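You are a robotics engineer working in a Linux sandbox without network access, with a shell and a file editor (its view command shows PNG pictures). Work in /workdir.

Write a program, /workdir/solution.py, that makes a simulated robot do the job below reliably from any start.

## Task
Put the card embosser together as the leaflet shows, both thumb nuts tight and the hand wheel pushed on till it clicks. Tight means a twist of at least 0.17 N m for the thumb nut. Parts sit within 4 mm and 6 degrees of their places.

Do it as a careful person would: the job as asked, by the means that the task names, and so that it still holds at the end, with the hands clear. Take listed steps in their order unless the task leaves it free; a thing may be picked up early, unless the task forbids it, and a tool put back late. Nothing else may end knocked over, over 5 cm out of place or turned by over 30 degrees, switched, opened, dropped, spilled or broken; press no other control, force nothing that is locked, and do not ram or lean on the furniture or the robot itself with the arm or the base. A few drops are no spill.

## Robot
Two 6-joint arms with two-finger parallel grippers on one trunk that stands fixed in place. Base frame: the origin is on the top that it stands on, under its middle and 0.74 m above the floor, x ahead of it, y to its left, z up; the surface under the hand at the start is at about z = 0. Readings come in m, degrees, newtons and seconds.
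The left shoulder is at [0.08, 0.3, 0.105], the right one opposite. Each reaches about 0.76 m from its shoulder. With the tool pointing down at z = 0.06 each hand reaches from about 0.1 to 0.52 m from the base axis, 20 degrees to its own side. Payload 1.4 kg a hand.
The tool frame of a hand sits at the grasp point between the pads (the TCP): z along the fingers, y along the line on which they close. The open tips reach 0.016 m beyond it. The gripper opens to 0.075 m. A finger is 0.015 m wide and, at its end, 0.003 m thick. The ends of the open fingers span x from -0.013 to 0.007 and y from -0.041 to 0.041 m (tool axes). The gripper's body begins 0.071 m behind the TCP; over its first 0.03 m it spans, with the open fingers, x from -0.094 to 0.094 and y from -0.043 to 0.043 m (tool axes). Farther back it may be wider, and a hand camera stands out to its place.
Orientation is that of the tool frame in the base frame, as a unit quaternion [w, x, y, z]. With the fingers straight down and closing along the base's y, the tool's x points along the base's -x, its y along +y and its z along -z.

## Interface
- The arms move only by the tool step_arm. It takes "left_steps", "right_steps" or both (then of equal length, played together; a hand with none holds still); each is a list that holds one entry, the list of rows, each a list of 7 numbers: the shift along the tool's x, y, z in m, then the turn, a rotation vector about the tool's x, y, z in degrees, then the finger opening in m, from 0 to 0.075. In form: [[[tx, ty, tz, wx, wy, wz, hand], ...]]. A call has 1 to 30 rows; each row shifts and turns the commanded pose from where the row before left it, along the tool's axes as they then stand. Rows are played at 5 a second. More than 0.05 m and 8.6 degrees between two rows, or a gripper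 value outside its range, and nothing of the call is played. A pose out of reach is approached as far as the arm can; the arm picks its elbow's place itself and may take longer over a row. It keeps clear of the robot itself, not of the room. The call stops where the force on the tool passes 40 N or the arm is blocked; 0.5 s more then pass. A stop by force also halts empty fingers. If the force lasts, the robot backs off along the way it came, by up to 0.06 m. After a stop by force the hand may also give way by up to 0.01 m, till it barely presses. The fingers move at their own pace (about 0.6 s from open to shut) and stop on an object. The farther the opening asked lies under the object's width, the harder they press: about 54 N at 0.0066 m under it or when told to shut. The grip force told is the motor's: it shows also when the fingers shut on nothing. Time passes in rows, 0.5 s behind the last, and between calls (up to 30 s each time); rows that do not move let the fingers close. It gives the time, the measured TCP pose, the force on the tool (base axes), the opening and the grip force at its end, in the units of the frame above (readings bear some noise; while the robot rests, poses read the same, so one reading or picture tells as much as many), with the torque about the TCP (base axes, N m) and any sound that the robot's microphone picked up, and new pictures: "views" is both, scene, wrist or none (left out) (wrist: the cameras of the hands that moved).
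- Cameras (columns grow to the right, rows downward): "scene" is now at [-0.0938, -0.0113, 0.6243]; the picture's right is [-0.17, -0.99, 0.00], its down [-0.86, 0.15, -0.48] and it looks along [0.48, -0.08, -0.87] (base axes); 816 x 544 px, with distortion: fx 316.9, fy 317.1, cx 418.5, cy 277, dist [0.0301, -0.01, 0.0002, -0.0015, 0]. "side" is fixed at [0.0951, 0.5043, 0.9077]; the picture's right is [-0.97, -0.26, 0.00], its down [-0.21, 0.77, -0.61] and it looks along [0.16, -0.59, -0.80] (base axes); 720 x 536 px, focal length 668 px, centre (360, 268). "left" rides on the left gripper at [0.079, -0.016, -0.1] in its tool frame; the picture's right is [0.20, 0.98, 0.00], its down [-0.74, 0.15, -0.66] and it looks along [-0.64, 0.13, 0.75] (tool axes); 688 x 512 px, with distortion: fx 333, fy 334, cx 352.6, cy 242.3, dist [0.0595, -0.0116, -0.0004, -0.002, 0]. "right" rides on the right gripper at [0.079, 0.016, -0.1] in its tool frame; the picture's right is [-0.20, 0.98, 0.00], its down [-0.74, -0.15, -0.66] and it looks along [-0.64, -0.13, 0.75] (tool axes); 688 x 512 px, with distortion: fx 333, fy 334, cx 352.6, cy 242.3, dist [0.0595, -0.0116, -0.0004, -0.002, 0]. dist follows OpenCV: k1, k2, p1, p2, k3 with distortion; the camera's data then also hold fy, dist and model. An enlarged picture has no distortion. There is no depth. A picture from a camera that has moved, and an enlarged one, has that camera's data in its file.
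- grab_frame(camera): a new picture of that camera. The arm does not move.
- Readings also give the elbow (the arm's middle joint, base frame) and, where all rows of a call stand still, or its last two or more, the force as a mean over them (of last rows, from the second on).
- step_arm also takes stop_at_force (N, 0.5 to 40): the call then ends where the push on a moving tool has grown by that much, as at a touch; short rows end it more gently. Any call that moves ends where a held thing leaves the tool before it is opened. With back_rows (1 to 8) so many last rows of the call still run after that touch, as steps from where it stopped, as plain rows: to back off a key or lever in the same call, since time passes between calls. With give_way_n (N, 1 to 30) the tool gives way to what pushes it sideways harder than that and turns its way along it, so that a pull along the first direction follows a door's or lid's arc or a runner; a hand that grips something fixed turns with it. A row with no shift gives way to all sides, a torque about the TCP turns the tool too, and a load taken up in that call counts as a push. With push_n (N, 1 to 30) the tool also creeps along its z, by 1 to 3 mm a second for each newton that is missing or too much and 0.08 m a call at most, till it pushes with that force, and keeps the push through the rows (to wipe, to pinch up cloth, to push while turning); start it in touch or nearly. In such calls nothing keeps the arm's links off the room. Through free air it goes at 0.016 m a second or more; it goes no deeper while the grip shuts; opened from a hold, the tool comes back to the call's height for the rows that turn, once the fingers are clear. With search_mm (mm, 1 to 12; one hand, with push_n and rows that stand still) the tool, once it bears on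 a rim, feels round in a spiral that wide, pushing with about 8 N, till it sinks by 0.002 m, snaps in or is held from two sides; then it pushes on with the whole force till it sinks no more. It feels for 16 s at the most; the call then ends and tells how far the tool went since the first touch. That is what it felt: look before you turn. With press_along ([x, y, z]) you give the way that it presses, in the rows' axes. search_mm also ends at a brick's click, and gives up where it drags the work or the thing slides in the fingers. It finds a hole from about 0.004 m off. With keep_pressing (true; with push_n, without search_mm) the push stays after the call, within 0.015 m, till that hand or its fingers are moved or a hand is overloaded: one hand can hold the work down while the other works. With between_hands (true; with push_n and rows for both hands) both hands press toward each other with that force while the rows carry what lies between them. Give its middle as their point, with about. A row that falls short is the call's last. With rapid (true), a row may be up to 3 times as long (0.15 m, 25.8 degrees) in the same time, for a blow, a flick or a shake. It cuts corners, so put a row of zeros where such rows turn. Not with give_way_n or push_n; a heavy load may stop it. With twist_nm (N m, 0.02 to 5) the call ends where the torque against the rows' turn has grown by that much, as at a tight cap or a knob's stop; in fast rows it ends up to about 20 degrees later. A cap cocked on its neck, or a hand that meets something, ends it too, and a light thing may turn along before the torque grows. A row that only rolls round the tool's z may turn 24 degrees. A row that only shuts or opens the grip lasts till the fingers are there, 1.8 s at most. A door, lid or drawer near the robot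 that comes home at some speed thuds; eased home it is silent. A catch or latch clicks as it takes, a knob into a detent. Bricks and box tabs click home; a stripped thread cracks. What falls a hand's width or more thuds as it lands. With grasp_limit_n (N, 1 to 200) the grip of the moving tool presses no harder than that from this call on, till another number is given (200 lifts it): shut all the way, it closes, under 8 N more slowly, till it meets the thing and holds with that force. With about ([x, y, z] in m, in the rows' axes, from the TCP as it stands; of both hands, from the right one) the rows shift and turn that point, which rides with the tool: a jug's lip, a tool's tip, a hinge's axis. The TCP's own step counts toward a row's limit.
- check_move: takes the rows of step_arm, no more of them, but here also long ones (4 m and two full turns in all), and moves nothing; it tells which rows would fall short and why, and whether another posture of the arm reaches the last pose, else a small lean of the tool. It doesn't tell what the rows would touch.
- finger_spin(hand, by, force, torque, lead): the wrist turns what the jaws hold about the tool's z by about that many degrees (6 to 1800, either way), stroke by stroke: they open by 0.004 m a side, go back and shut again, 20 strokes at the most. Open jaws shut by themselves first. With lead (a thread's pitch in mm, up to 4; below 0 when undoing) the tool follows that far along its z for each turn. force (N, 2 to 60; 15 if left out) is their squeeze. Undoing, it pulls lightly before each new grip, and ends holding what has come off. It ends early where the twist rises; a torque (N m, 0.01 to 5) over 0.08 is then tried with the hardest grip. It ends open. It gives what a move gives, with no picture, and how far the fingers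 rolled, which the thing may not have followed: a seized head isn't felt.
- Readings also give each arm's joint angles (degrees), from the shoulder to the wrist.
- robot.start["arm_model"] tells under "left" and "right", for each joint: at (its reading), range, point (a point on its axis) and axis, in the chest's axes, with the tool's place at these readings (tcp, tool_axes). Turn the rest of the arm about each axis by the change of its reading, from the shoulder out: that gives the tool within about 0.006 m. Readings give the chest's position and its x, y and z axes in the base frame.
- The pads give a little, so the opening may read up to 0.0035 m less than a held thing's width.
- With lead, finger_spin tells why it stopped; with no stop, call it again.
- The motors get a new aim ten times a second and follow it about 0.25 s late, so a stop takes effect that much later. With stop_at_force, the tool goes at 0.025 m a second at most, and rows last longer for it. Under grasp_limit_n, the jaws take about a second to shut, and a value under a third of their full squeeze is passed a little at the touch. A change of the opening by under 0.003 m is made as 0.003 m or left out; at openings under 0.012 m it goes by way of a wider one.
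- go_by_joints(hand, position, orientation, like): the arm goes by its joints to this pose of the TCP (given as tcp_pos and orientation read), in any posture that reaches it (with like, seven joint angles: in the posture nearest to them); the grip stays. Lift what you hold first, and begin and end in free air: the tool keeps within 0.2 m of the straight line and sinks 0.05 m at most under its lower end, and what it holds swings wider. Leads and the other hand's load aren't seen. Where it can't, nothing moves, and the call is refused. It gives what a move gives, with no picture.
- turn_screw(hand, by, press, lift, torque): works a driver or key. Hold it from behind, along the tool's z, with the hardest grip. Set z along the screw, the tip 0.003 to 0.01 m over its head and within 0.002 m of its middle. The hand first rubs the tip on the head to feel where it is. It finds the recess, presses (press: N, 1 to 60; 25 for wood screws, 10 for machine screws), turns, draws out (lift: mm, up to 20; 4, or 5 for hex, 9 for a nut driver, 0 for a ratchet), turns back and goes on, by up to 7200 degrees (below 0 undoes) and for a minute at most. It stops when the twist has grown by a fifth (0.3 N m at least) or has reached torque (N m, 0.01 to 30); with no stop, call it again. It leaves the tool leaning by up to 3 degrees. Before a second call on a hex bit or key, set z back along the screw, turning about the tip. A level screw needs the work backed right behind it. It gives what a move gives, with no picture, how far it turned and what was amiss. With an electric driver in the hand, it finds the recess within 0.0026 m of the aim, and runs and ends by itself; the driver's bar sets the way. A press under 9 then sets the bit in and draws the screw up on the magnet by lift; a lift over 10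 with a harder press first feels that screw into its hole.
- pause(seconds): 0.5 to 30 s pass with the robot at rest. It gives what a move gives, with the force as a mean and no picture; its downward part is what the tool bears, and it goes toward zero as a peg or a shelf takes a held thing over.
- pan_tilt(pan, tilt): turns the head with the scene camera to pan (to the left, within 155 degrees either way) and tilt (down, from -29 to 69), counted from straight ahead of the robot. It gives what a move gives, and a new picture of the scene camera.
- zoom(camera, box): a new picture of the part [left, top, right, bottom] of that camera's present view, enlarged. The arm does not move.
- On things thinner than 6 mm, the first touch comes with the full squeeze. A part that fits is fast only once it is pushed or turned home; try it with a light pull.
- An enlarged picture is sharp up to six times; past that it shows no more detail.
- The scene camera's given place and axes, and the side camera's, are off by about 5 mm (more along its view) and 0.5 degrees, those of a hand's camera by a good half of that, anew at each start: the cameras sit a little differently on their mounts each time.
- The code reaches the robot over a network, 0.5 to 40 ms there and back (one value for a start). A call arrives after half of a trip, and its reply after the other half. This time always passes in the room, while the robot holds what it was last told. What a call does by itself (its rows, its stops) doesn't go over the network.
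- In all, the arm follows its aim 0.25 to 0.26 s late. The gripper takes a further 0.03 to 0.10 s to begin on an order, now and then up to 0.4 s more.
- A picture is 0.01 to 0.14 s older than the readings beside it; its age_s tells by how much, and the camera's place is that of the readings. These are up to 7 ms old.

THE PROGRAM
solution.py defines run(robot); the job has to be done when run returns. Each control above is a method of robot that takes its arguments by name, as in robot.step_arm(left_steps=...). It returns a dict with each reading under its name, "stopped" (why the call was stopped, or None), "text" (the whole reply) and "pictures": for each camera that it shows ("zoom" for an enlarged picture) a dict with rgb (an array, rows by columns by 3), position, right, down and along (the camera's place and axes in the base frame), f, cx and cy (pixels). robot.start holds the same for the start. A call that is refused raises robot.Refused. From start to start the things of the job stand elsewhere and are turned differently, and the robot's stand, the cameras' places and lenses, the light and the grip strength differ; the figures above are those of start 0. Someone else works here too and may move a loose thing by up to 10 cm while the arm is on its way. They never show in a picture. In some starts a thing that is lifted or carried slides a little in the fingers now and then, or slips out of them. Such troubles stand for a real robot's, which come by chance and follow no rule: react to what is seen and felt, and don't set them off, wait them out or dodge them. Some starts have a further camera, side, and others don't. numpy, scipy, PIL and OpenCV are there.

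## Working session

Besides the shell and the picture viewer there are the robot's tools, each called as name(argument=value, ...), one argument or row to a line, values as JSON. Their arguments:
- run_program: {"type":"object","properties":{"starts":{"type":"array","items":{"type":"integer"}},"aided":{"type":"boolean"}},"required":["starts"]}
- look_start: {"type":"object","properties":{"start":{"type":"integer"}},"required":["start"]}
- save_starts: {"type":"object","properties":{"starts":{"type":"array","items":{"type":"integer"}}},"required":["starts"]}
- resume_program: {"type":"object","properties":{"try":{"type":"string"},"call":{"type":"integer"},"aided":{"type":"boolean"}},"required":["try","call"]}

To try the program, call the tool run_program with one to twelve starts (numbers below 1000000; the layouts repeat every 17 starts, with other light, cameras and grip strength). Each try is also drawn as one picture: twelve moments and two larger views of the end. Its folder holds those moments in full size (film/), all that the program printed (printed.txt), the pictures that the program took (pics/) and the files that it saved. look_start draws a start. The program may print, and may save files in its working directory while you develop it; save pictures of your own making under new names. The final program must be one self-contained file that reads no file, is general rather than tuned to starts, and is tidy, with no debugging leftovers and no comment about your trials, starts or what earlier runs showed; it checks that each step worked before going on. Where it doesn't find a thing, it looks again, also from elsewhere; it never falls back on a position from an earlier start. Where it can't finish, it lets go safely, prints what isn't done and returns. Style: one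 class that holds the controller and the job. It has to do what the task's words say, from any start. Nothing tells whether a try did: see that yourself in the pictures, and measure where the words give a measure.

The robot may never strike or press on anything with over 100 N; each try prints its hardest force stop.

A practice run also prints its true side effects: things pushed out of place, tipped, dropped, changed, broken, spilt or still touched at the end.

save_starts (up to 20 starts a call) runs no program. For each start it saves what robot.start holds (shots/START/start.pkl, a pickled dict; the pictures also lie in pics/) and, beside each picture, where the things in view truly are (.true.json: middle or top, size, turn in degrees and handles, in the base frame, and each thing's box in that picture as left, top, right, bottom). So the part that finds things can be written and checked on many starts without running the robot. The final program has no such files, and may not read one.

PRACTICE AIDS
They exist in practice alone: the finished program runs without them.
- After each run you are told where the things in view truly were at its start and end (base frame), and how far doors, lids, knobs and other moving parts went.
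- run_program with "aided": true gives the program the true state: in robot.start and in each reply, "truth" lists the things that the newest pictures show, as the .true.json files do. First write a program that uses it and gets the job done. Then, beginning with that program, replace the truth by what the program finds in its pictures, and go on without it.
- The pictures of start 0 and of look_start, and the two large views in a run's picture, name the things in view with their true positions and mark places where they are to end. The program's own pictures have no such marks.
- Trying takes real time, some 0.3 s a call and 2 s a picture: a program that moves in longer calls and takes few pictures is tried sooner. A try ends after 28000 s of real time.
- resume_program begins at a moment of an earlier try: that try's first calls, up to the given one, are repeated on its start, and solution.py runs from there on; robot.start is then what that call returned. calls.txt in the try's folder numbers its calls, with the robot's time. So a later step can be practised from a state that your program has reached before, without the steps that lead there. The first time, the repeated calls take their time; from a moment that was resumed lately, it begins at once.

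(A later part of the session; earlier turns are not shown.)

```bash
cd /workdir && cp -r src src_053 && ls runs | tail -5 && wc src/*.py && cat src/b_arm.py
```

```text
053_start173
053_start174
053_start175
053_start176
053_start177
  504  3187 23930 src/a_lib.py
  264  1868 13779 src/b_arm.py
 1091  6222 56664 src/c_job.py
   81   301  5106 src/z_dev.py
 1940 11578 99479 total


# ---------------------------------------------------------------- the arm

JOINTS = [0, 1, 3, 4, 5, 6]
STIFFNESS = np.array([80, 80, 80, 10, 10, 10])  # N m per radian
MOST_SAG = 1.5 * DEG
SHAKE = np.array([1, 1, -1, 1, 1, 1])  # joints that swing like this hardly move the tool
TIP = 15.7  # from the TCP to the fingers' ends
OPEN = 0.075


def arm_of(start, hand):
    """The arm's chain and state. offset leads from joint readings to true angles, sag from
    a command to the readings at rest. goal holds the readings wanted, and aim the commanded
    pose, which is known only roughly while the arm is adrift."""
    model, chest = start['arm_model'][hand], np.array(start['chest position'])
    shot = start['pictures'][hand]
    w, x, y, z = start[hand + '_orientation']
    read = pose(Rotation.from_quat([x, y, z, w]).as_matrix(), start[hand + '_tcp_pos'])
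    camera = Rotation.from_matrix(np.c_[shot['right'], shot['down'], shot['along']]).as_matrix()
    return Record(
        hand=hand, zero=np.array(model['at'])[JOINTS] * DEG, limits=np.array(model['range'])[JOINTS].T * DEG,
        points=np.array(model['point'])[JOINTS] + chest, axes=unit(np.array(model['axis'])[JOINTS]),
        home=pose(Rotation.from_matrix(np.transpose(model['tool_axes'])).as_matrix(), model['tcp'] + chest),
        mount=inverse(read) @ pose(camera, shot['position']),
        lens=Record(f=shot['f'], centre=np.array([shot['cx'], shot['cy']]), size=np.array(shot['rgb'].shape[1::-1])),
        offset=np.zeros(6), sag=np.zeros(6), goal=np.array(start[hand + '_joint angles'])[JOINTS] * DEG,
        aim=read, adrift=True, opening=OPEN)


def chain(arm, angles):
    """The tool's pose and its Jacobian."""
    axes, place, lines_ = np.eye(3), np.zeros(3), []
    for axis, point, angle in zip(arm.axes, arm.points, angles - arm.zero):
        lines_.append((axes @ axis, axes @ point + place))
        axes = axes @ rotation(axis * angle)
        place = lines_[-1][1] - axes @ point
    tool = pose(axes, place) @ arm.home
    along, through = np.array(lines_).transpose(1, 0, 2)
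    return tool, np.vstack([np.cross(along, tool[:3, 3] - through).T, along.T])


def tool_at(arm, readings):
    return chain(arm, readings + arm.offset)[0]


def elbow_and_motor(arm, readings):
    """The poses of the elbow and of the wrist's motor, which stands out along its z."""
    link = np.eye(4)
    for index, angle in enumerate((readings + arm.offset - arm.zero)[:4]):
        link = link @ turn(arm.axes[index], angle / DEG, arm.points[index])
        if index == 1:
            elbow = pose(place=apply(link, arm.points[2]))
    return elbow, link @ pose(np.c_[arm.axes[3], np.cross(arm.axes[3], arm.axes[4]), -arm.axes[4]], arm.points[4])


def readings_for(arm, target):
    """The joint readings at which the tool truly has this pose, or None."""
    x, y = target[:2, 3] - arm.points[0][:2]
    angles = arm.zero.copy()
    angles[0] = np.arctan2(y, x)
    angles[5] = (angles[0] - np.arctan2(-target[0, 1], target[1, 1]) + np.pi) % (2 * np.pi) - np.pi
    for _ in range(25):
        tool, jacobian = chain(arm, angles)
        error = difference(target, tool)
        if np.abs(error).max() < 1e-5:
            return angles - arm.offset
        step = np.linalg.solve(jacobian.T @ jacobian + 1e-6 * np.eye(6), jacobian.T @ error)
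        angles += step * min(1, 0.5 / np.abs(step).max())
    return None


def friction(readings):
    """The lag at which each joint starts to slide. The shoulder's grows as the arm reaches out."""
    shoulder = np.maximum(np.asarray(readings) * np.eye(6)[1], -15 * DEG)
    return np.array([0.5, 0.88, 1.2, 0.95, 1.0, 0.72]) * DEG + 0.015 * shoulder


def bend(arm, readings, point, force):
    """How far each joint's command has to lead it for the tool to press with a force at a point."""
    tool, jacobian = chain(arm, readings + arm.offset)
    return np.r_[force, np.cross(point - tool[:3, 3], force)] @ jacobian / STIFFNESS


def slack(arm, readings):
    """Degrees between the joints and their limits, beyond what shaking them takes."""
    if readings is None:
        return -99.0
    return min((readings - arm.limits[0]).min(), (arm.limits[1] - readings).min()) / DEG - 2.5


def raised(arm, tool, height):
    """Readings for the tool at another height, leaning outward as far as the wrist needs."""
    tool = pose(tool[:3, :3], [*tool[:2, 3], height])
    hinge = unit(np.cross(tool[:3, 3] - arm.points[0], Z))
    for lean in range(0, 60, 3):
        readings = readings_for(arm, turn(hinge, lean, tool[:3, 3]) @ tool)
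        if readings is not None:
            readings[5] = np.clip(readings[5], arm.limits[0, 5] + 2.6 * DEG, arm.limits[1, 5] - 2.6 * DEG)
        if slack(arm, readings) > 0:
            return readings
    return None


def between(arm, start, end, stride=0.025, swing=7.0):
    """Readings in even steps from start, which is left out, to end."""
    step = difference(tool_at(arm, end), tool_at(arm, start))
    count = max(norm(step[:3]) / stride, norm(step[3:]) / DEG / swing, np.abs(end - start).max() / DEG / swing)
    return list(np.linspace(start, end, int(count) + 2)[1:])


def grasp(yaw, tilt, anchor, depth):
    """A tool pose from above whose fingers reach depth past the anchor."""
    return shift(anchor) @ turn(Z, yaw) @ turn(Y, 180 - tilt) @ shift(0, 0, depth - TIP)


# ---------------------------------------------------------------- the parts

def part_kind(width, spread, entry, play, grips, twins, short=0.0, way=Z, hover=22, spare=(), tumbles=(), steady=(0,)):
    """Sizes in mm. width lies between the fingers and spread is their opening before and after
    the grip. The part first meets the frame entry from its seat, along way, may then be off by
    play (along the frame's axes), and is let go short of the seat. twins are the turns that leave
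    it looking the same. The spare grips, and those with a narrow opening for tight places, serve
    only to move it to a better place or to right it. tumbles are the other ways in which it can
    lie. It falls back into each way of lying, the upright one first, from steady degrees."""
    def ranked(*groups):
        return sorted([Record(tool=tool, cost=cost + extra, spread=opening * MM) for options, opening, extra in groups
                       for tool, cost in options], key=lambda grip: grip.cost)

    return Record(width=width * MM, spread=np.array(spread) * MM, entry=entry, way=way, short=short, hover=hover,
                  play=np.array(play) * MM, twins=twins, grips=ranked((grips, spread[0], 0)),
                  spare=ranked((spare, spread[0], 0), (grips, width + 9, 3), (spare, width + 9, 1)),
                  lies=[np.eye(4), *tumbles], steady=steady)


def across(height, depth, places, yaws=(90,)):
    return [(grasp(yaw, tilt, (0, y, height), depth), abs(tilt - 10) / 12 + abs(y - places[0]) / 10)
            for yaw in yaws for tilt in range(-10, 31, 5) for y in places]


def upright(height, depth):
    return [(grasp(0, tilt, (0, 0, height), depth), abs(tilt - 10) / 12) for tilt in range(-25, 31, 5)]


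def all_round(anchor, depth, closings):
    """Grips from every side that close along the y axis of one of the given turns."""
    return [(shift(anchor) @ closing @ grasp(0, tilt, (0, 0, 0), depth), 3 + abs((tilt + 45) % 90 - 45) / 90)
            for closing in closings for tilt in range(0, 360, 5)]


def block_kind(height, entry, depth):
    middle = np.array([0, 0, height / 2])
    return part_kind(19.4, (38, 30), entry, (1, 0.3, 9), upright(height - depth, depth),
                     HALF_TURNS + [turn(axis, 180, middle * MM) for axis in (X, Y)], 3,
                     spare=all_round(middle, 1.5, [np.eye(4), turn(Z, 90), turn(X, 90)]),
                     tumbles=[turn(Y, 90), turn(X, 90)], steady=(22, 22, 22))


HALF_TURNS = [turn(Z, 0), turn(Z, 180)]
ROLLS = [turn(Y, angle) for angle in (0, 10, -10)]
KINDS = {
    'feed table': part_kind(46, (66, 56), 8, (1, 1, 9), across(46.5, 9, (0, -10)), HALF_TURNS,
                            spare=all_round((0, 41.5, 24), 5, [turn(axis, a) for axis in (X, Z) for a in (90, -90)]),
                            tumbles=[turn(X, 90), turn(Y, 90), turn(X, 180)], steady=(12, 12, 12, 25)),
    'rubber roller': part_kind(32, (50, 42), 62, (1.5, 1.5, 9), across(0, 8, (0, -8, -16, 8), (90, -90)), ROLLS),
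    'bearing block': block_kind(20, 50, 4.5),
    'fluted roller': part_kind(32, (50, 44), 30, (1.5, 1.5, 9), across(0, 8, (0, -8)),
                               [roll @ half for roll in ROLLS for half in HALF_TURNS]),
    'pressure block': block_kind(18, 18, 4),
    'bridge plate': part_kind(52, (72, 66), 19, (0.6, 0.6, 9), across(4, 6, (-18, -10)), HALF_TURNS),
    'thumb nut': part_kind(24, (42, 36), 11.5, (0.5, 0.5, 9), upright(9.5, 4),
                           [turn(Z, angle) for angle in sorted(range(-180, 180, 15), key=abs)], 3,
                           spare=all_round((0, 0, 7.5), 1, [np.eye(4)]),
                           tumbles=[turn(Z, -90) @ turn(Y, 90), turn(Y, 180)], steady=(28, 9, 28)),
    'hand wheel': part_kind(51, (70, 64), 18, (1.2, 9, 1.6),
                            [(grasp(90, tilt, (0, y, 0), 8), abs(tilt + 10) / 8 + y / 5)
                             for tilt in range(-37, 3, 3) for y in (0, 3)]
                            + [(grasp(-90, tilt, (0, 0, 0), 8), 2) for tilt in range(0, 25, 8)],
                            [turn(Y, angle) for angle in (0, 10, -10, 20, -20, 30, -30, -40, -46, -52, -58,
                                                          *range(60, 300, 30))],
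                            way=Y, hover=14, spare=all_round((0, 0, 0), 3, [turn(Z, 90), turn(Z, -90)]),
                            tumbles=[turn(X, 90), turn(X, -90)], steady=(8, 25, 25)),
}

# The leaflet's steps: each part and its seat in the frame.
STEPS = [
    ('feed table', (-54, 0, 12)),
    ('rubber roller', (0, 0, 44)),
    ('bearing block', (0, -60, 50)), ('bearing block', (0, 60, 50)),
    ('fluted roller', (0, 0, 76)),
    ('pressure block', (0, -60, 82)), ('pressure block', (0, 60, 82)),
    ('bridge plate', (0, 0, 100)),
    ('thumb nut', (-17, -60, 108)), ('thumb nut', (17, 60, 108)),
    ('hand wheel', (0, 81, 44)),
]
SPOTS = [(-145, -35), (-135, -55), (-160, -10), (-145, 20)]  # bare table before the frame
PERCHES = list(product((-60, -20, 20), (-60, -20, 20, 60), (8, 56, 96)))  # where a part can rest on the frame
VIEWS = [(-30, -180, -75), (-50, -290, -75), (60, -230, -20), (-110, -250, -60), (-20, -230, 60), (-90, -60, -50),
         (10, -60, 130), (10, 0, 130), (-30, 140, -45), (-150, 140, 10), (10, 140, 90)]  # place and the hand's yaw
ALOFT = np.array([10, 80, 80, 90]) * DEG  # shoulder, elbow and wrist hold the hand out in open space
PUSH = 30  # newtons that the wheel may need
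LEAST_EASE = -1.5  # that the soft arm can make up for
GOES = 14  # at fitting one part
LANDMARKS = ('feed table', 'bridge plate')
KNURLED = ('thumb nut', 'hand wheel')


def thing(kind, pieces, seat=(0, 0, 0)):
    """A thing and what is known of it. A round one has its axis as spin."""
    spin = {'rubber roller': Y, 'fluted roller': Y, 'hand wheel': Y, 'thumb nut': Z}.get(kind, np.zeros(3))
    return Record(kind=kind, model=shape(pieces, rough=0.7 if kind in KNURLED else 0.4), coarse=shape(pieces, 3),
                  seat=shift(seat), spin=spin, pose=None, grip=None, fitted=None, lay=None, gauged=None,
                  twin=np.eye(4), votes=0.0)


def small(item):
    return item.model.radius < 0.04


def bottom(item, at):
    return apply(at, item.coarse.probes)[:, 2].min()


def likest(part, at, like):
    """Of the poses in which the part looks much the same as at one, the nearest to another."""
    twins = HALF_TURNS if part.kind in MARKS else KINDS[part.kind].twins
    at = max((at @ twin for twin in twins), key=lambda twin: (twin * like)[:3, :3].sum())
    return at @ turn(part.spin, rotation_vector(inverse(at) @ like) @ part.spin / DEG)


def levelled(item, at):
    """The pose in which a thing would rest on a level top, if that is near the given one."""
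    up = unit(at[2, :3] * (1, 0, 1)) if item.spin[1] and abs(at[2, 1]) < 0.7 else at[2, :3].round()
    tilt = np.cross(at[:3, :3] @ up, Z)
    return moved(at, np.r_[0, 0, 0, tilt]) if norm(tilt) < (0.25 if small(item) else 0.11) else at


def resting(item, attitude):
    """The attitude, shifted so that the thing stands on the origin with its middle above it."""
    return pose(place=-np.r_[apply(attitude, item.model.middle)[:2], bottom(item, attitude)]) @ attitude


def attitudes_of(part, any_way):
    """The ways in which a part may lie: as it was laid out, or else also tumbled or propped up."""
    lies = KINDS[part.kind].lies if any_way else [np.eye(4)]
    leans = [np.eye(4)] + [turn(axis, 25) for axis in (X, Y) if small(part) and any_way]
    span, attitudes = 180 if len(lies) > 1 or part.kind == 'rubber roller' else 90, []
    for attitude in [resting(part, lean @ lie) for lie in lies for lean in leans]:
        yaws = [0] if abs(attitude[2, :3] @ part.spin) > 0.99 else range(-span, span, 15 if small(part) else 6)
        attitudes += [shift(0, 0, height) @ turn(Z, yaw) @ attitude for yaw in yaws
                      for height in ((13, 2) if part.kind == 'bridge plate' else (4,))]
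    return attitudes


def area(step):
    """A grid of spots on the table."""
    return np.array(list(product(np.arange(0.12, 0.56, step), np.arange(-0.48, 0.2, step), [0])))


def room_pieces():
    """What the hand keeps clear of, from the frame: table, leaflets and the wall at the right."""
    return [box(-600, 600, -700, 700, -60, -2), box(-600, 600, -700, -429, 0, 600),
            prism([(0, 158), (0, 500), (400, 500), (400, 460)], -500, 700, axis=1)]
```

```bash
cd /workdir && sed -n 1,420p src/c_job.py
```

```text
class Assembly:
    """Controls the robot and does the job. LookupError tells that the held part is gone from
    the fingers, RuntimeError that a step can't be done."""

    def __init__(self, robot):
        self.robot, self.reply = robot, robot.start
        self.arm = arm_of(robot.start, 'right')
        self.frame = thing('frame', frame_pieces())
        self.parts = [thing(kind, part_pieces(kind), seat) for kind, seat in STEPS]
        self.room = shape(room_pieces(), 200)
        self.columns = shape([lathe((49, 0), (49, 260), at=self.arm.points[1][:2] / MM, n=12),
                              lathe((55, 0), (55, 600), n=12)], 20)
        self.bulges = [shape([lathe((93, 0), (93, 1))], 30), shape([lathe((38, 0), (38, 62), n=16)], 20),
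                       shape([box(70, 110, -5, 37, -128, -94)], 10)]
        self.built, self.site = self.frame, None
        self.hands, self.white, self.held, self.clicked = {}, None, None, False
        self.attempt, self.mishaps = None, []

    # ------------------------------------------------------------ moving

    def readings(self):
        """The joint readings, sharpened by the finer reading of the TCP."""
        rounded = np.array(self.reply[self.arm.hand + '_joint angles'])[JOINTS] * DEG
        tool, jacobian = chain(self.arm, rounded)
        lever = jacobian[:3]
        miss = self.reply[self.arm.hand + '_tcp_pos'] - tool[:3, 3]
        return rounded + lever.T @ np.linalg.solve(lever @ lever.T + 0.02 * np.eye(3), miss)

    def tool(self):
        return tool_at(self.arm, self.readings())

    def play(self, path, extra=0.0, **options):
        """Sends the joints along a path of wanted readings, with extra angles on top.
        False if the torque or the arm's reach has ended it early."""
        arm = self.arm
        rows = []
        for command in np.clip(np.array(path) + extra - arm.sag, arm.limits[0] + DEG, arm.limits[1] - DEG):
            aim = chain(arm, command)[0]
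            whole = difference(aim, arm.aim)
            for left in range(int(max(norm(whole[:3]) / 0.048, norm(whole[3:]) / DEG / 8.4)) + 1, 0, -1):
                step = inverse(arm.aim) @ moved(arm.aim, difference(aim, arm.aim) / left)
                row = np.r_[step[:3, 3].round(4), (rotation_vector(step) / DEG).round(2)]
                arm.aim = arm.aim @ pose(rotation(row[3:] * DEG), row[:3])
                rows.append([*row.tolist(), float(arm.opening)])
        arm.goal = path[-1]
        for first in range(0, len(rows), 30):
            self.reply = self.robot.step_arm(**{arm.hand + '_steps': [rows[first:first + 30]]}, **options)
            text, stopped = self.reply['text'], self.reply['stopped']
            self.clicked |= 'snap' in text or 'click' in text
            bumped = 'leant on' in text or (stopped and 'left the tool' not in text and 'twist_nm' not in options)
            cut_short = bumped or stopped or 'as far as the arm can' in text
            lost = self.held and ('left the tool' in text or not self.holding(self.held))
            if cut_short or lost:
                arm.goal = self.readings()
            if cut_short:
                arm.aim, arm.adrift = chain(arm, arm.goal)[0], True
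            if lost:
                raise LookupError(f'the {self.held.kind} has left the fingers')
            if bumped:
                raise RuntimeError('the arm has run into something')
            if cut_short:
                return False
        return True

    def moor(self):
        """Sets the commanded pose anew, by a move of the joints, if it is no longer known."""
        arm = self.arm
        if arm.adrift:
            aim = chain(arm, arm.goal)[0]
            try:
                self.reply = self.robot.go_by_joints(
                    hand=arm.hand, position=aim[:3, 3].tolist(), like=np.insert(arm.goal / DEG, 2, 0).tolist(),
                    orientation=np.roll(Rotation.from_matrix(aim[:3, :3]).as_quat(), 1).tolist())
            except self.robot.Refused as refusal:
                print('  moor refused',refusal)#DEV
                return
            print('  moored',(self.readings()-arm.goal)/DEG)#DEV
            arm.aim, arm.sag, arm.empty_sag, arm.adrift = aim, np.zeros(6), np.zeros(6), False

    def follow(self, path, extra=0.0, **options):
        """Plays a path, leading each moving joint by what friction holds it back."""
        path = np.array(path)
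        speed = np.diff(np.vstack([self.arm.goal, path]), axis=0)
        total = np.abs(speed).sum(0)
        lead = friction(path) * 0.85 * np.sign(speed) * np.minimum(total / (0.6 * DEG), 1)
        return self.play(path, lead + extra, **options)

    def glide(self, target, stride=0.008):
        """Moves the tool along a straight line."""
        start = tool_at(self.arm, self.arm.goal)
        step = difference(target, start)
        count = int(max(norm(step[:3]) / stride, norm(step[3:]) / DEG / 4)) + 1
        path = [readings_for(self.arm, moved(start, step * (i + 1) / count)) for i in range(count)]
        if min(slack(self.arm, readings) for readings in path) < -1.5:
            raise RuntimeError('the way is out of reach')
        self.follow(path)

    def shake(self, goal, extra=0.0):
        """Shakes the joints out of their friction, ever more gently, so that they rest on goal."""
        swings = np.repeat(np.linspace(1.3, 0.55, 14) * (-1) ** np.arange(14), 2)
        self.play([goal] * 30, extra + np.outer(np.r_[swings, 0, 0], SHAKE * friction(goal)))

    def settle(self, goal=None):
        """Brings the free arm to rest on goal, and learns how it sags there. More than any load
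        explains means that the robot has cut commands short, to keep clear of itself."""
        goal = self.arm.goal if goal is None else goal
        self.moor()
        self.shake(goal)
        sag = self.arm.sag + 0.7 * (self.readings() - goal)
        self.arm.sag = np.clip(sag, -MOST_SAG, MOST_SAG)
        self.arm.adrift |= np.abs(sag).max() > MOST_SAG

    def set_fingers(self, opening, limit=200):
        self.arm.opening = min(opening, OPEN)
        rows = [[0.0] * 6 + [self.arm.opening]] * 2
        self.reply = self.robot.step_arm(**{self.arm.hand + '_steps': [rows]}, grasp_limit_n=limit)

    def at_height(self, tool, height):
        """Readings for the tool at a height, drawn outward as far as the elbow and the camera need."""
        outward = unit((tool[:3, 3] - self.arm.points[0]) * (1, 1, 0))
        options = []
        for way in range(0, 80, 8):
            readings = raised(self.arm, shift(outward * way) @ tool, height)
            if readings is not None:
                options.append((self.room_gap(readings, self.arm.opening) - 0.1 * way * MM, way, readings))
                if options[-1][0] > -0.1 * way * MM or options[-1][0] < options[0][0]:
                    break
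        return max(options)[2] if options else None

    def ladder(self, readings, height, stride=0.02):
        """Readings from these up to a height."""
        tool = tool_at(self.arm, readings)
        heights = np.linspace(tool[2, 3], height, int((height - tool[2, 3]) / stride + 0.9) + 1)[1:]
        return [readings] + [self.at_height(tool, z) for z in heights]

    def rise(self, millimetres):
        path = self.ladder(self.arm.goal, tool_at(self.arm, self.arm.goal)[2, 3] + millimetres * MM, 0.008)
        self.follow([readings for readings in path if readings is not None])

    def route(self, start, end):
        """Readings that lead from start to end over whatever stands in between, or None."""
        arm = self.arm

        def gaps(path):
            return np.min([(self.clearance(step, arm.opening), self.room_gap(step, arm.opening)) for step in path], 0)

        need = np.minimum((0.018, 0.006), gaps([start, end]) - 0.002)
        low = max(tool_at(arm, readings)[2, 3] for readings in (start, end))
        best = Record(margin=-np.inf, stops=None)
        for height in np.arange(low, max(low, 0.26) + 0.01, 0.02):
            up, down = self.ladder(start, height), self.ladder(end, height)
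            if any(readings is None for readings in up + down):
                continue
            over = between(arm, up[-1], down[-1])
            if len(over) <= 3 or min(self.lowest(readings) for readings in over) > 0.07:
                gap = gaps(over)
                if (gap > np.minimum(need, 0) - 0.002).all() and (gap - need).min() > best.margin:
                    best = Record(margin=(gap - need).min(), stops=up + down[::-1])
                if best.margin > 0:
                    break
        return best.stops

    def travel(self, target):
        """Takes the tool to the readings target: directly, or else by way of open space."""
        if target is None:
            raise RuntimeError('the way is out of reach')
        self.moor()
        start = self.arm.goal
        aloft = [np.r_[end[0], ALOFT, end[5]] for end in (start, target)]
        for ends in ([start, target], [start, aloft[1], target], [start, *aloft, target]):
            legs = [self.route(a, b) for a, b in zip(ends, ends[1:])]
            if all(legs):
                stops = sum(legs, [])
                return self.follow([step for a, b in zip(stops, stops[1:]) for step in between(self.arm, a, b)])
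        raise RuntimeError('there is no clear way')

    def hover(self, tool, millimetres=0):
        self.travel(self.at_height(tool, tool[2, 3] + millimetres * MM))

    # ------------------------------------------------------------ room to move

    def hand(self, opening):
        key = round(opening / MM)
        if key not in self.hands:
            self.hands[key] = shape(hand_pieces(key * MM), 3)
        return self.hands[key]

    def standing(self, *without):
        """The models and poses of the things whose places are known."""
        return [(item.coarse, item.pose) for item in [self.frame] + self.parts
                if item.pose is not None and all(item is not other for other in (self.held, *without))]

    def landmarks(self):
        return [part for part in self.parts if part.kind in LANDMARKS and part.fitted is not None]

    def carried(self, tool, opening):
        load = [(self.held.coarse, tool @ self.held.grip)] if self.held else []
        return [(self.hand(opening), tool)] + load

    def lowest(self, readings):
        movers = self.carried(tool_at(self.arm, readings), self.arm.opening)
        return min(apply(at, model.probes)[:, 2].min() for model, at in movers)

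    def clearance(self, readings, opening, loaded=True, without=None):
        """The gap that the hand and its load leave to the frame and the parts."""
        return least_gap(self.carried(tool_at(self.arm, readings), opening)[:1 + loaded], self.standing(without))

    def room_gap(self, readings, opening, loaded=True):
        """The gap that the arm and its load leave to the room and to the robot's columns."""
        gap = least_gap(self.carried(chain(self.arm, readings)[0], opening)[:1 + loaded], [(self.columns, np.eye(4))])
        if self.site is None:
            return gap
        tool = tool_at(self.arm, readings)
        movers = self.carried(tool, opening)[:1 + loaded]
        movers += zip(self.bulges, [*elbow_and_motor(self.arm, readings), tool])
        return min(gap, least_gap(movers, [(self.room, self.site)]))

    def ease(self, tools, opening, without=None):
        """How comfortably the empty hand takes these poses, in degrees or mm to spare.
        Poses like those that have led to trouble count less."""
        if apply(tools[0], self.hand(opening).probes)[:, 2].min() < -0.004:
            return -99.0
        postures = [readings_for(self.arm, tool) for tool in tools]
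        least = min(4.0, *[slack(self.arm, readings) for readings in postures])
        for readings in postures:
            if least > -8:
                least = min(least, self.room_gap(readings, opening, False) / MM / 2,
                            self.clearance(readings, opening, False, without) / MM)
        return least - 1.2 * sum(near(tools[0], failed, 15, 9) for failed in self.mishaps)

    # ------------------------------------------------------------ seeing

    def look(self, points=None):
        """A picture from the wrist camera, enlarged to take in the points."""
        lens = self.arm.lens
        middle, half = lens.size / 2, lens.size / 2
        lens.eye = self.tool() @ self.arm.mount
        if points is not None:
            pixels = np.clip(project(lens, np.array(points)), 0, lens.size)
            half = half * np.clip((np.ptp(pixels, axis=0) / lens.size).max() * 1.1, 0.25, 1)
            middle = np.clip((pixels.min(0) + pixels.max(0)) / 2, half, lens.size - half)
        corners = np.r_[middle - half, middle + half].round().astype(int).tolist()
        shot = self.robot.zoom(camera=self.arm.hand, box=corners)['pictures']['zoom']
        return picture(shot, lens.eye, self.white)

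    def around(self, item, margin):
        """Points that span a thing and a margin in mm round it."""
        at = item.pose if item is not self.held else self.tool() @ item.grip
        return (apply(at, item.coarse.probes)[:, None] + STAR * margin * MM).reshape(-1, 3)

    def blockers(self, item):
        """What may hide a thing from the camera."""
        hand = self.carried(self.tool(), self.reply[self.arm.hand + '_opening'])
        own = [self.frame, *self.landmarks()] if item is self.built else [item]
        return hand[:1 if item is self.held else 2] + self.standing(*own)

    def measure(self, pic, item, at, firmness, reach=12, across=Z, expected=None):
        """Fits a thing that should lie within reach mm of a pose. None if it isn't there."""
        blockers = self.blockers(item)
        pixels = reach * MM * pic.f / norm(apply(at, item.model.middle) - pic.eye[:3, 3])
        colour = item.kind if item.kind != 'frame' else None
        guess = slide(pic, colour, item.model, at, pixels, blockers, 2 if pixels < 50 else 4, across).pose
        starts = [at, guess] + [guess @ shift(0, y, 0) for y in (-4, 4) if item.kind.endswith('roller')]
        starts += [expected @ shift(0, 0, z) for z in (-8, -4, 4, 8) if expected is not None]
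        spin = np.r_[0, 0, 0, at[:3, :3] @ item.spin]
        terms = firmness + 1e7 * np.outer(spin, spin), blockers, at if expected is None else expected
        best = max((fit(pic, item.model, start, *terms) for start in starts), key=lambda found: found.evidence)
        best = refit(pic, item.model, best, *terms)
        best.colour = colour_share(pic, item.kind, item.model, best.pose, blockers)
        tinted = best.colour > (0.25 if best.match > 0.75 else 0.5)
        return best if best.match > 0.6 and (tinted or not colour or item is self.held) else None

    def check_ends(self, pic, part):
        """Turns a part's pose round if the mark of its left end has shown more at the other one."""
        if part.kind in MARKS and part.pose is not None:
            mark, turned = shape(MARKS[part.kind], 0.5), part.pose @ turn(Z, 180)
            blockers = self.blockers(part) + [(part.coarse, part.pose) for _ in mark.solids]
            facing = abs(unit(apply(inverse(part.pose), pic.eye[:3, 3]))[1])
            plainness = np.clip(3 * (facing - 0.25), 0, 1) if part.kind == 'hand wheel' else 1
            for side, at in ((1, part.pose), (-1, turned)):
                found = fit(pic, mark, at, belief(1, 0.1), blockers, widths=(2.5, 1.5, 1))
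                part.votes += side * plainness * found.share * (found.match - 0.45)
            print('  votes %.2f'%part.votes)#DEV
            if part.votes < -0.03:
                part.pose, part.votes = turned, -part.votes

    def search(self, pic, item, attitudes, spots, step=0.04):
        """Looks for a thing that stands near one of some spots, which lie step apart."""
        blockers, closely = self.blockers(item), len(spots) == 1
        colour = cv2.integral(painted(pic, item.kind))
        guesses = []
        for spot in spots:
            middle = spot + apply(attitudes[0], item.model.middle)
            pixel, scale = project(pic, middle), pic.f / norm(middle - pic.eye[:3, 3])
            (left, top), (right, foot) = np.clip(
                [pixel - step * scale, pixel + step * scale], 0, pic.size).astype(int)
            tinted = colour[foot, right] - colour[top, right] - colour[foot, left] + colour[top, left]
            if in_picture(pic, pixel) and tinted > (0.01 * scale) ** 2:
                reach, level = 16 * np.ceil(0.65 * step * scale / 16), 2 if small(item) and not closely else 4
                guesses += [slide(pic, item.kind, item.coarse, pose(place=spot) @ attitude, reach, blockers[:1], level)
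                            for attitude in attitudes]
        guesses.sort(key=lambda guess: -guess.score * min(guess.share + 0.3, 1))
        likely = (guess for guess in guesses if guess.share > 0.4 and self.vacant(pic, item, guess.pose))
        firmness = belief(10, 10) if closely else belief((10, 10, 4), (2, 2, 8))
        fits = [self.measure(pic, item, guess.pose, firmness, 4) for guess in islice(likely, 16 if closely else 8)]
        fits = [found for found in fits if found and min(found.match, found.colour) > 0.7 and found.share > 0.45
                and self.vacant(pic, item, found.pose)]
        return max(fits, key=lambda found: found.evidence, default=None)

    def vacant(self, pic, item, at):
        """Whether a thing could lie there: in the room, not within another, and not just in front
        of another of its colour, which would then be what the picture shows."""
        if self.frame.pose is None:
            return True
        x, y, _ = apply(inverse(self.site) @ at, item.model.middle)
        behind = apply(at, item.model.inside)
        behind += unit(behind - pic.eye[:3, 3]) * 0.025
        return (x < 0.16 and y > -0.435 and least_gap([(item.coarse, at)], self.standing(item), 0) > -0.0035
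                and all(hidden(pic, behind, other.coarse, other.pose).mean() < 0.5 for other in self.parts
                        if other is not item and other.pose is not None and COLOURS[other.kind] == COLOURS[item.kind]))

    def view_of(self, point, yaw, height=0.17):
        """Readings from which the camera has the point well in view."""
        hinge = unit(np.cross(point - self.arm.points[0], Z))
        sight = self.arm.mount[:3, :3] @ (0, -0.36, 1)
        for lean in range(0, 60, 3):
            axes = (turn(hinge, lean) @ turn(Z, yaw) @ turn(Y, 180))[:3, :3]
            eye, way = axes @ self.arm.mount[:3, 3], axes @ sight
            tool = pose(axes, point - eye - way * (point[2] - eye[2] - height) / way[2])
            readings = readings_for(self.arm, tool)
            if slack(self.arm, readings) > 0 and min(self.clearance(readings, self.arm.opening),
                                                     self.room_gap(readings, self.arm.opening)) > 0.008:
                return readings
        return None

    def see_frame(self, pic, reach=10, firmness=belief(3, 0.7)):
        """Brings the frame's pose, and that of the parts in it, up to date."""
        found = self.measure(pic, self.built, self.frame.pose, firmness, reach, pic.eye[:3, 2], self.site)
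        if found:
            self.frame.pose = found.pose
            for part in self.parts:
                if part.fitted is not None:
                    part.pose = found.pose @ part.fitted
        return found

    def view_frame(self):
        self.arm.opening = 0.0
        self.travel(self.view_of(apply(self.site, np.array([-25, 0, 45]) * MM), -40, 0.16))

    def take_landmark(self, part):
        """Measures a fitted part well, so that it can stand in for the frame where that is hidden."""
        self.view_frame()
        pic = self.look()
        for _ in range(3):
            self.built = thing('frame', frame_pieces() + [
                placed(piece, other.fitted) for other in self.landmarks() for piece in part_pieces(other.kind)])
            self.see_frame(pic)
            found = self.measure(pic, part, part.pose, belief((2, 2, 0.02), (0.01, 0.01, 2), self.frame.pose), 3)
            print('  landmark',self.robot.n,found and ('%.2f'%found.match,fmt(inverse(self.seated(part))@found.pose)),fmt(self.frame.pose))#DEV
            if found:
                part.fitted = inverse(self.frame.pose) @ found.pose

    def see_stud(self, nut):
        """Finds just where the nut's stud stands, since the bridge plate has play on it."""
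        stud = shape([lathe((3, 0.5), (3, 10.5), (2, 11.5), n=16)], 0.4)
        pic = self.look(apply(self.seated(nut), STAR * 0.04))
        self.see_frame(pic)
        at = self.frame.pose @ nut.seat
        found = fit(pic, stud, at, belief((1, 1, 0.02), 0.01, at), self.blockers(self.frame), widths=(3, 2, 1.5, 1))
        print('  stud',self.robot.n,'%.2f %.2f'%(found.match,found.share),fmt(inverse(at)@found.pose))#DEV
        pic.items.append((stud,found.pose,True,self.blockers(self.frame)))#DEV
        if found.match > 0.6 and near(found.pose, at, 2, 1):
            nut.seat = inverse(self.frame.pose) @ found.pose

    # ------------------------------------------------------------ getting to know the place

    def park_left_arm(self):
        """Takes the idle hand up and aside, out of the right arm's way."""
        w, x, y, z = self.reply['left_orientation']
        step = Rotation.from_quat([x, y, z, w]).inv().apply([-0.012, 0.02, 0.008])
        self.reply = self.robot.step_arm(left_steps=[[[*step.tolist(), 0, 0, 0, OPEN]] * 5])

    def align_camera(self, pic):
        """Finds how the camera really sits, from where the fingers show."""
        outline, tool = finger_outline(self.reply[self.arm.hand + '_opening']), self.tool()
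        guess = slide(pic, None, outline, tool, 24, across=pic.eye[:3, 2])
        found = fit(pic, outline, guess.pose, belief(5, 0.15), expected=tool)
        return inverse(found.pose) @ pic.eye if found.match > 0.85 else None

    def find_frame(self):
        for point, yaw in (((0.33, -0.04, 0.03), -60), ((0.36, -0.08, 0.03), 10), ((0.33, 0.06, 0.03), 40),
                           ((0.33, -0.2, 0.03), -60)):
            self.travel(self.view_of(np.array(point), yaw, 0.2))
            pic = self.look()
            self.white = pic.white
            found = self.search(pic, self.frame, [turn(Z, angle) for angle in (0, -7, 7, -14, 14)], area(0.05), 0.05)
            if found:
                self.frame.pose = self.site = found.pose
                return
        raise RuntimeError("the frame isn't to be seen")

    def calibrate(self):
        """Views the frame, which stands level on the table, from several sides, and works out
        the camera's mount and the errors of the joint readings from that."""
        arm, views, mounts = self.arm, [], []
        for x, y, yaw, height in ((30, -20, -55, 0.17), (30, 50, 0, 0.2), (-30, 20, 100, 0.17), (-50, -50, 50, 0.17),
                                  (-10, -60, -10, 0.17)):
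            target = self.view_of(apply(self.frame.pose, np.array([x, y, 40]) * MM), yaw, height)
            if target is None:
                continue
            self.travel(target)
            pic = self.look()
            mounts.append(self.align_camera(pic))
            if self.see_frame(pic, 25, belief(15, 5)):
                views.append((self.readings(), inverse(self.frame.pose) @ pic.eye))
        mounts = [difference(mount, arm.mount) for mount in mounts if mount is not None]
        if len(views) < 2 or not mounts:
            raise RuntimeError("the camera can't be calibrated")
```

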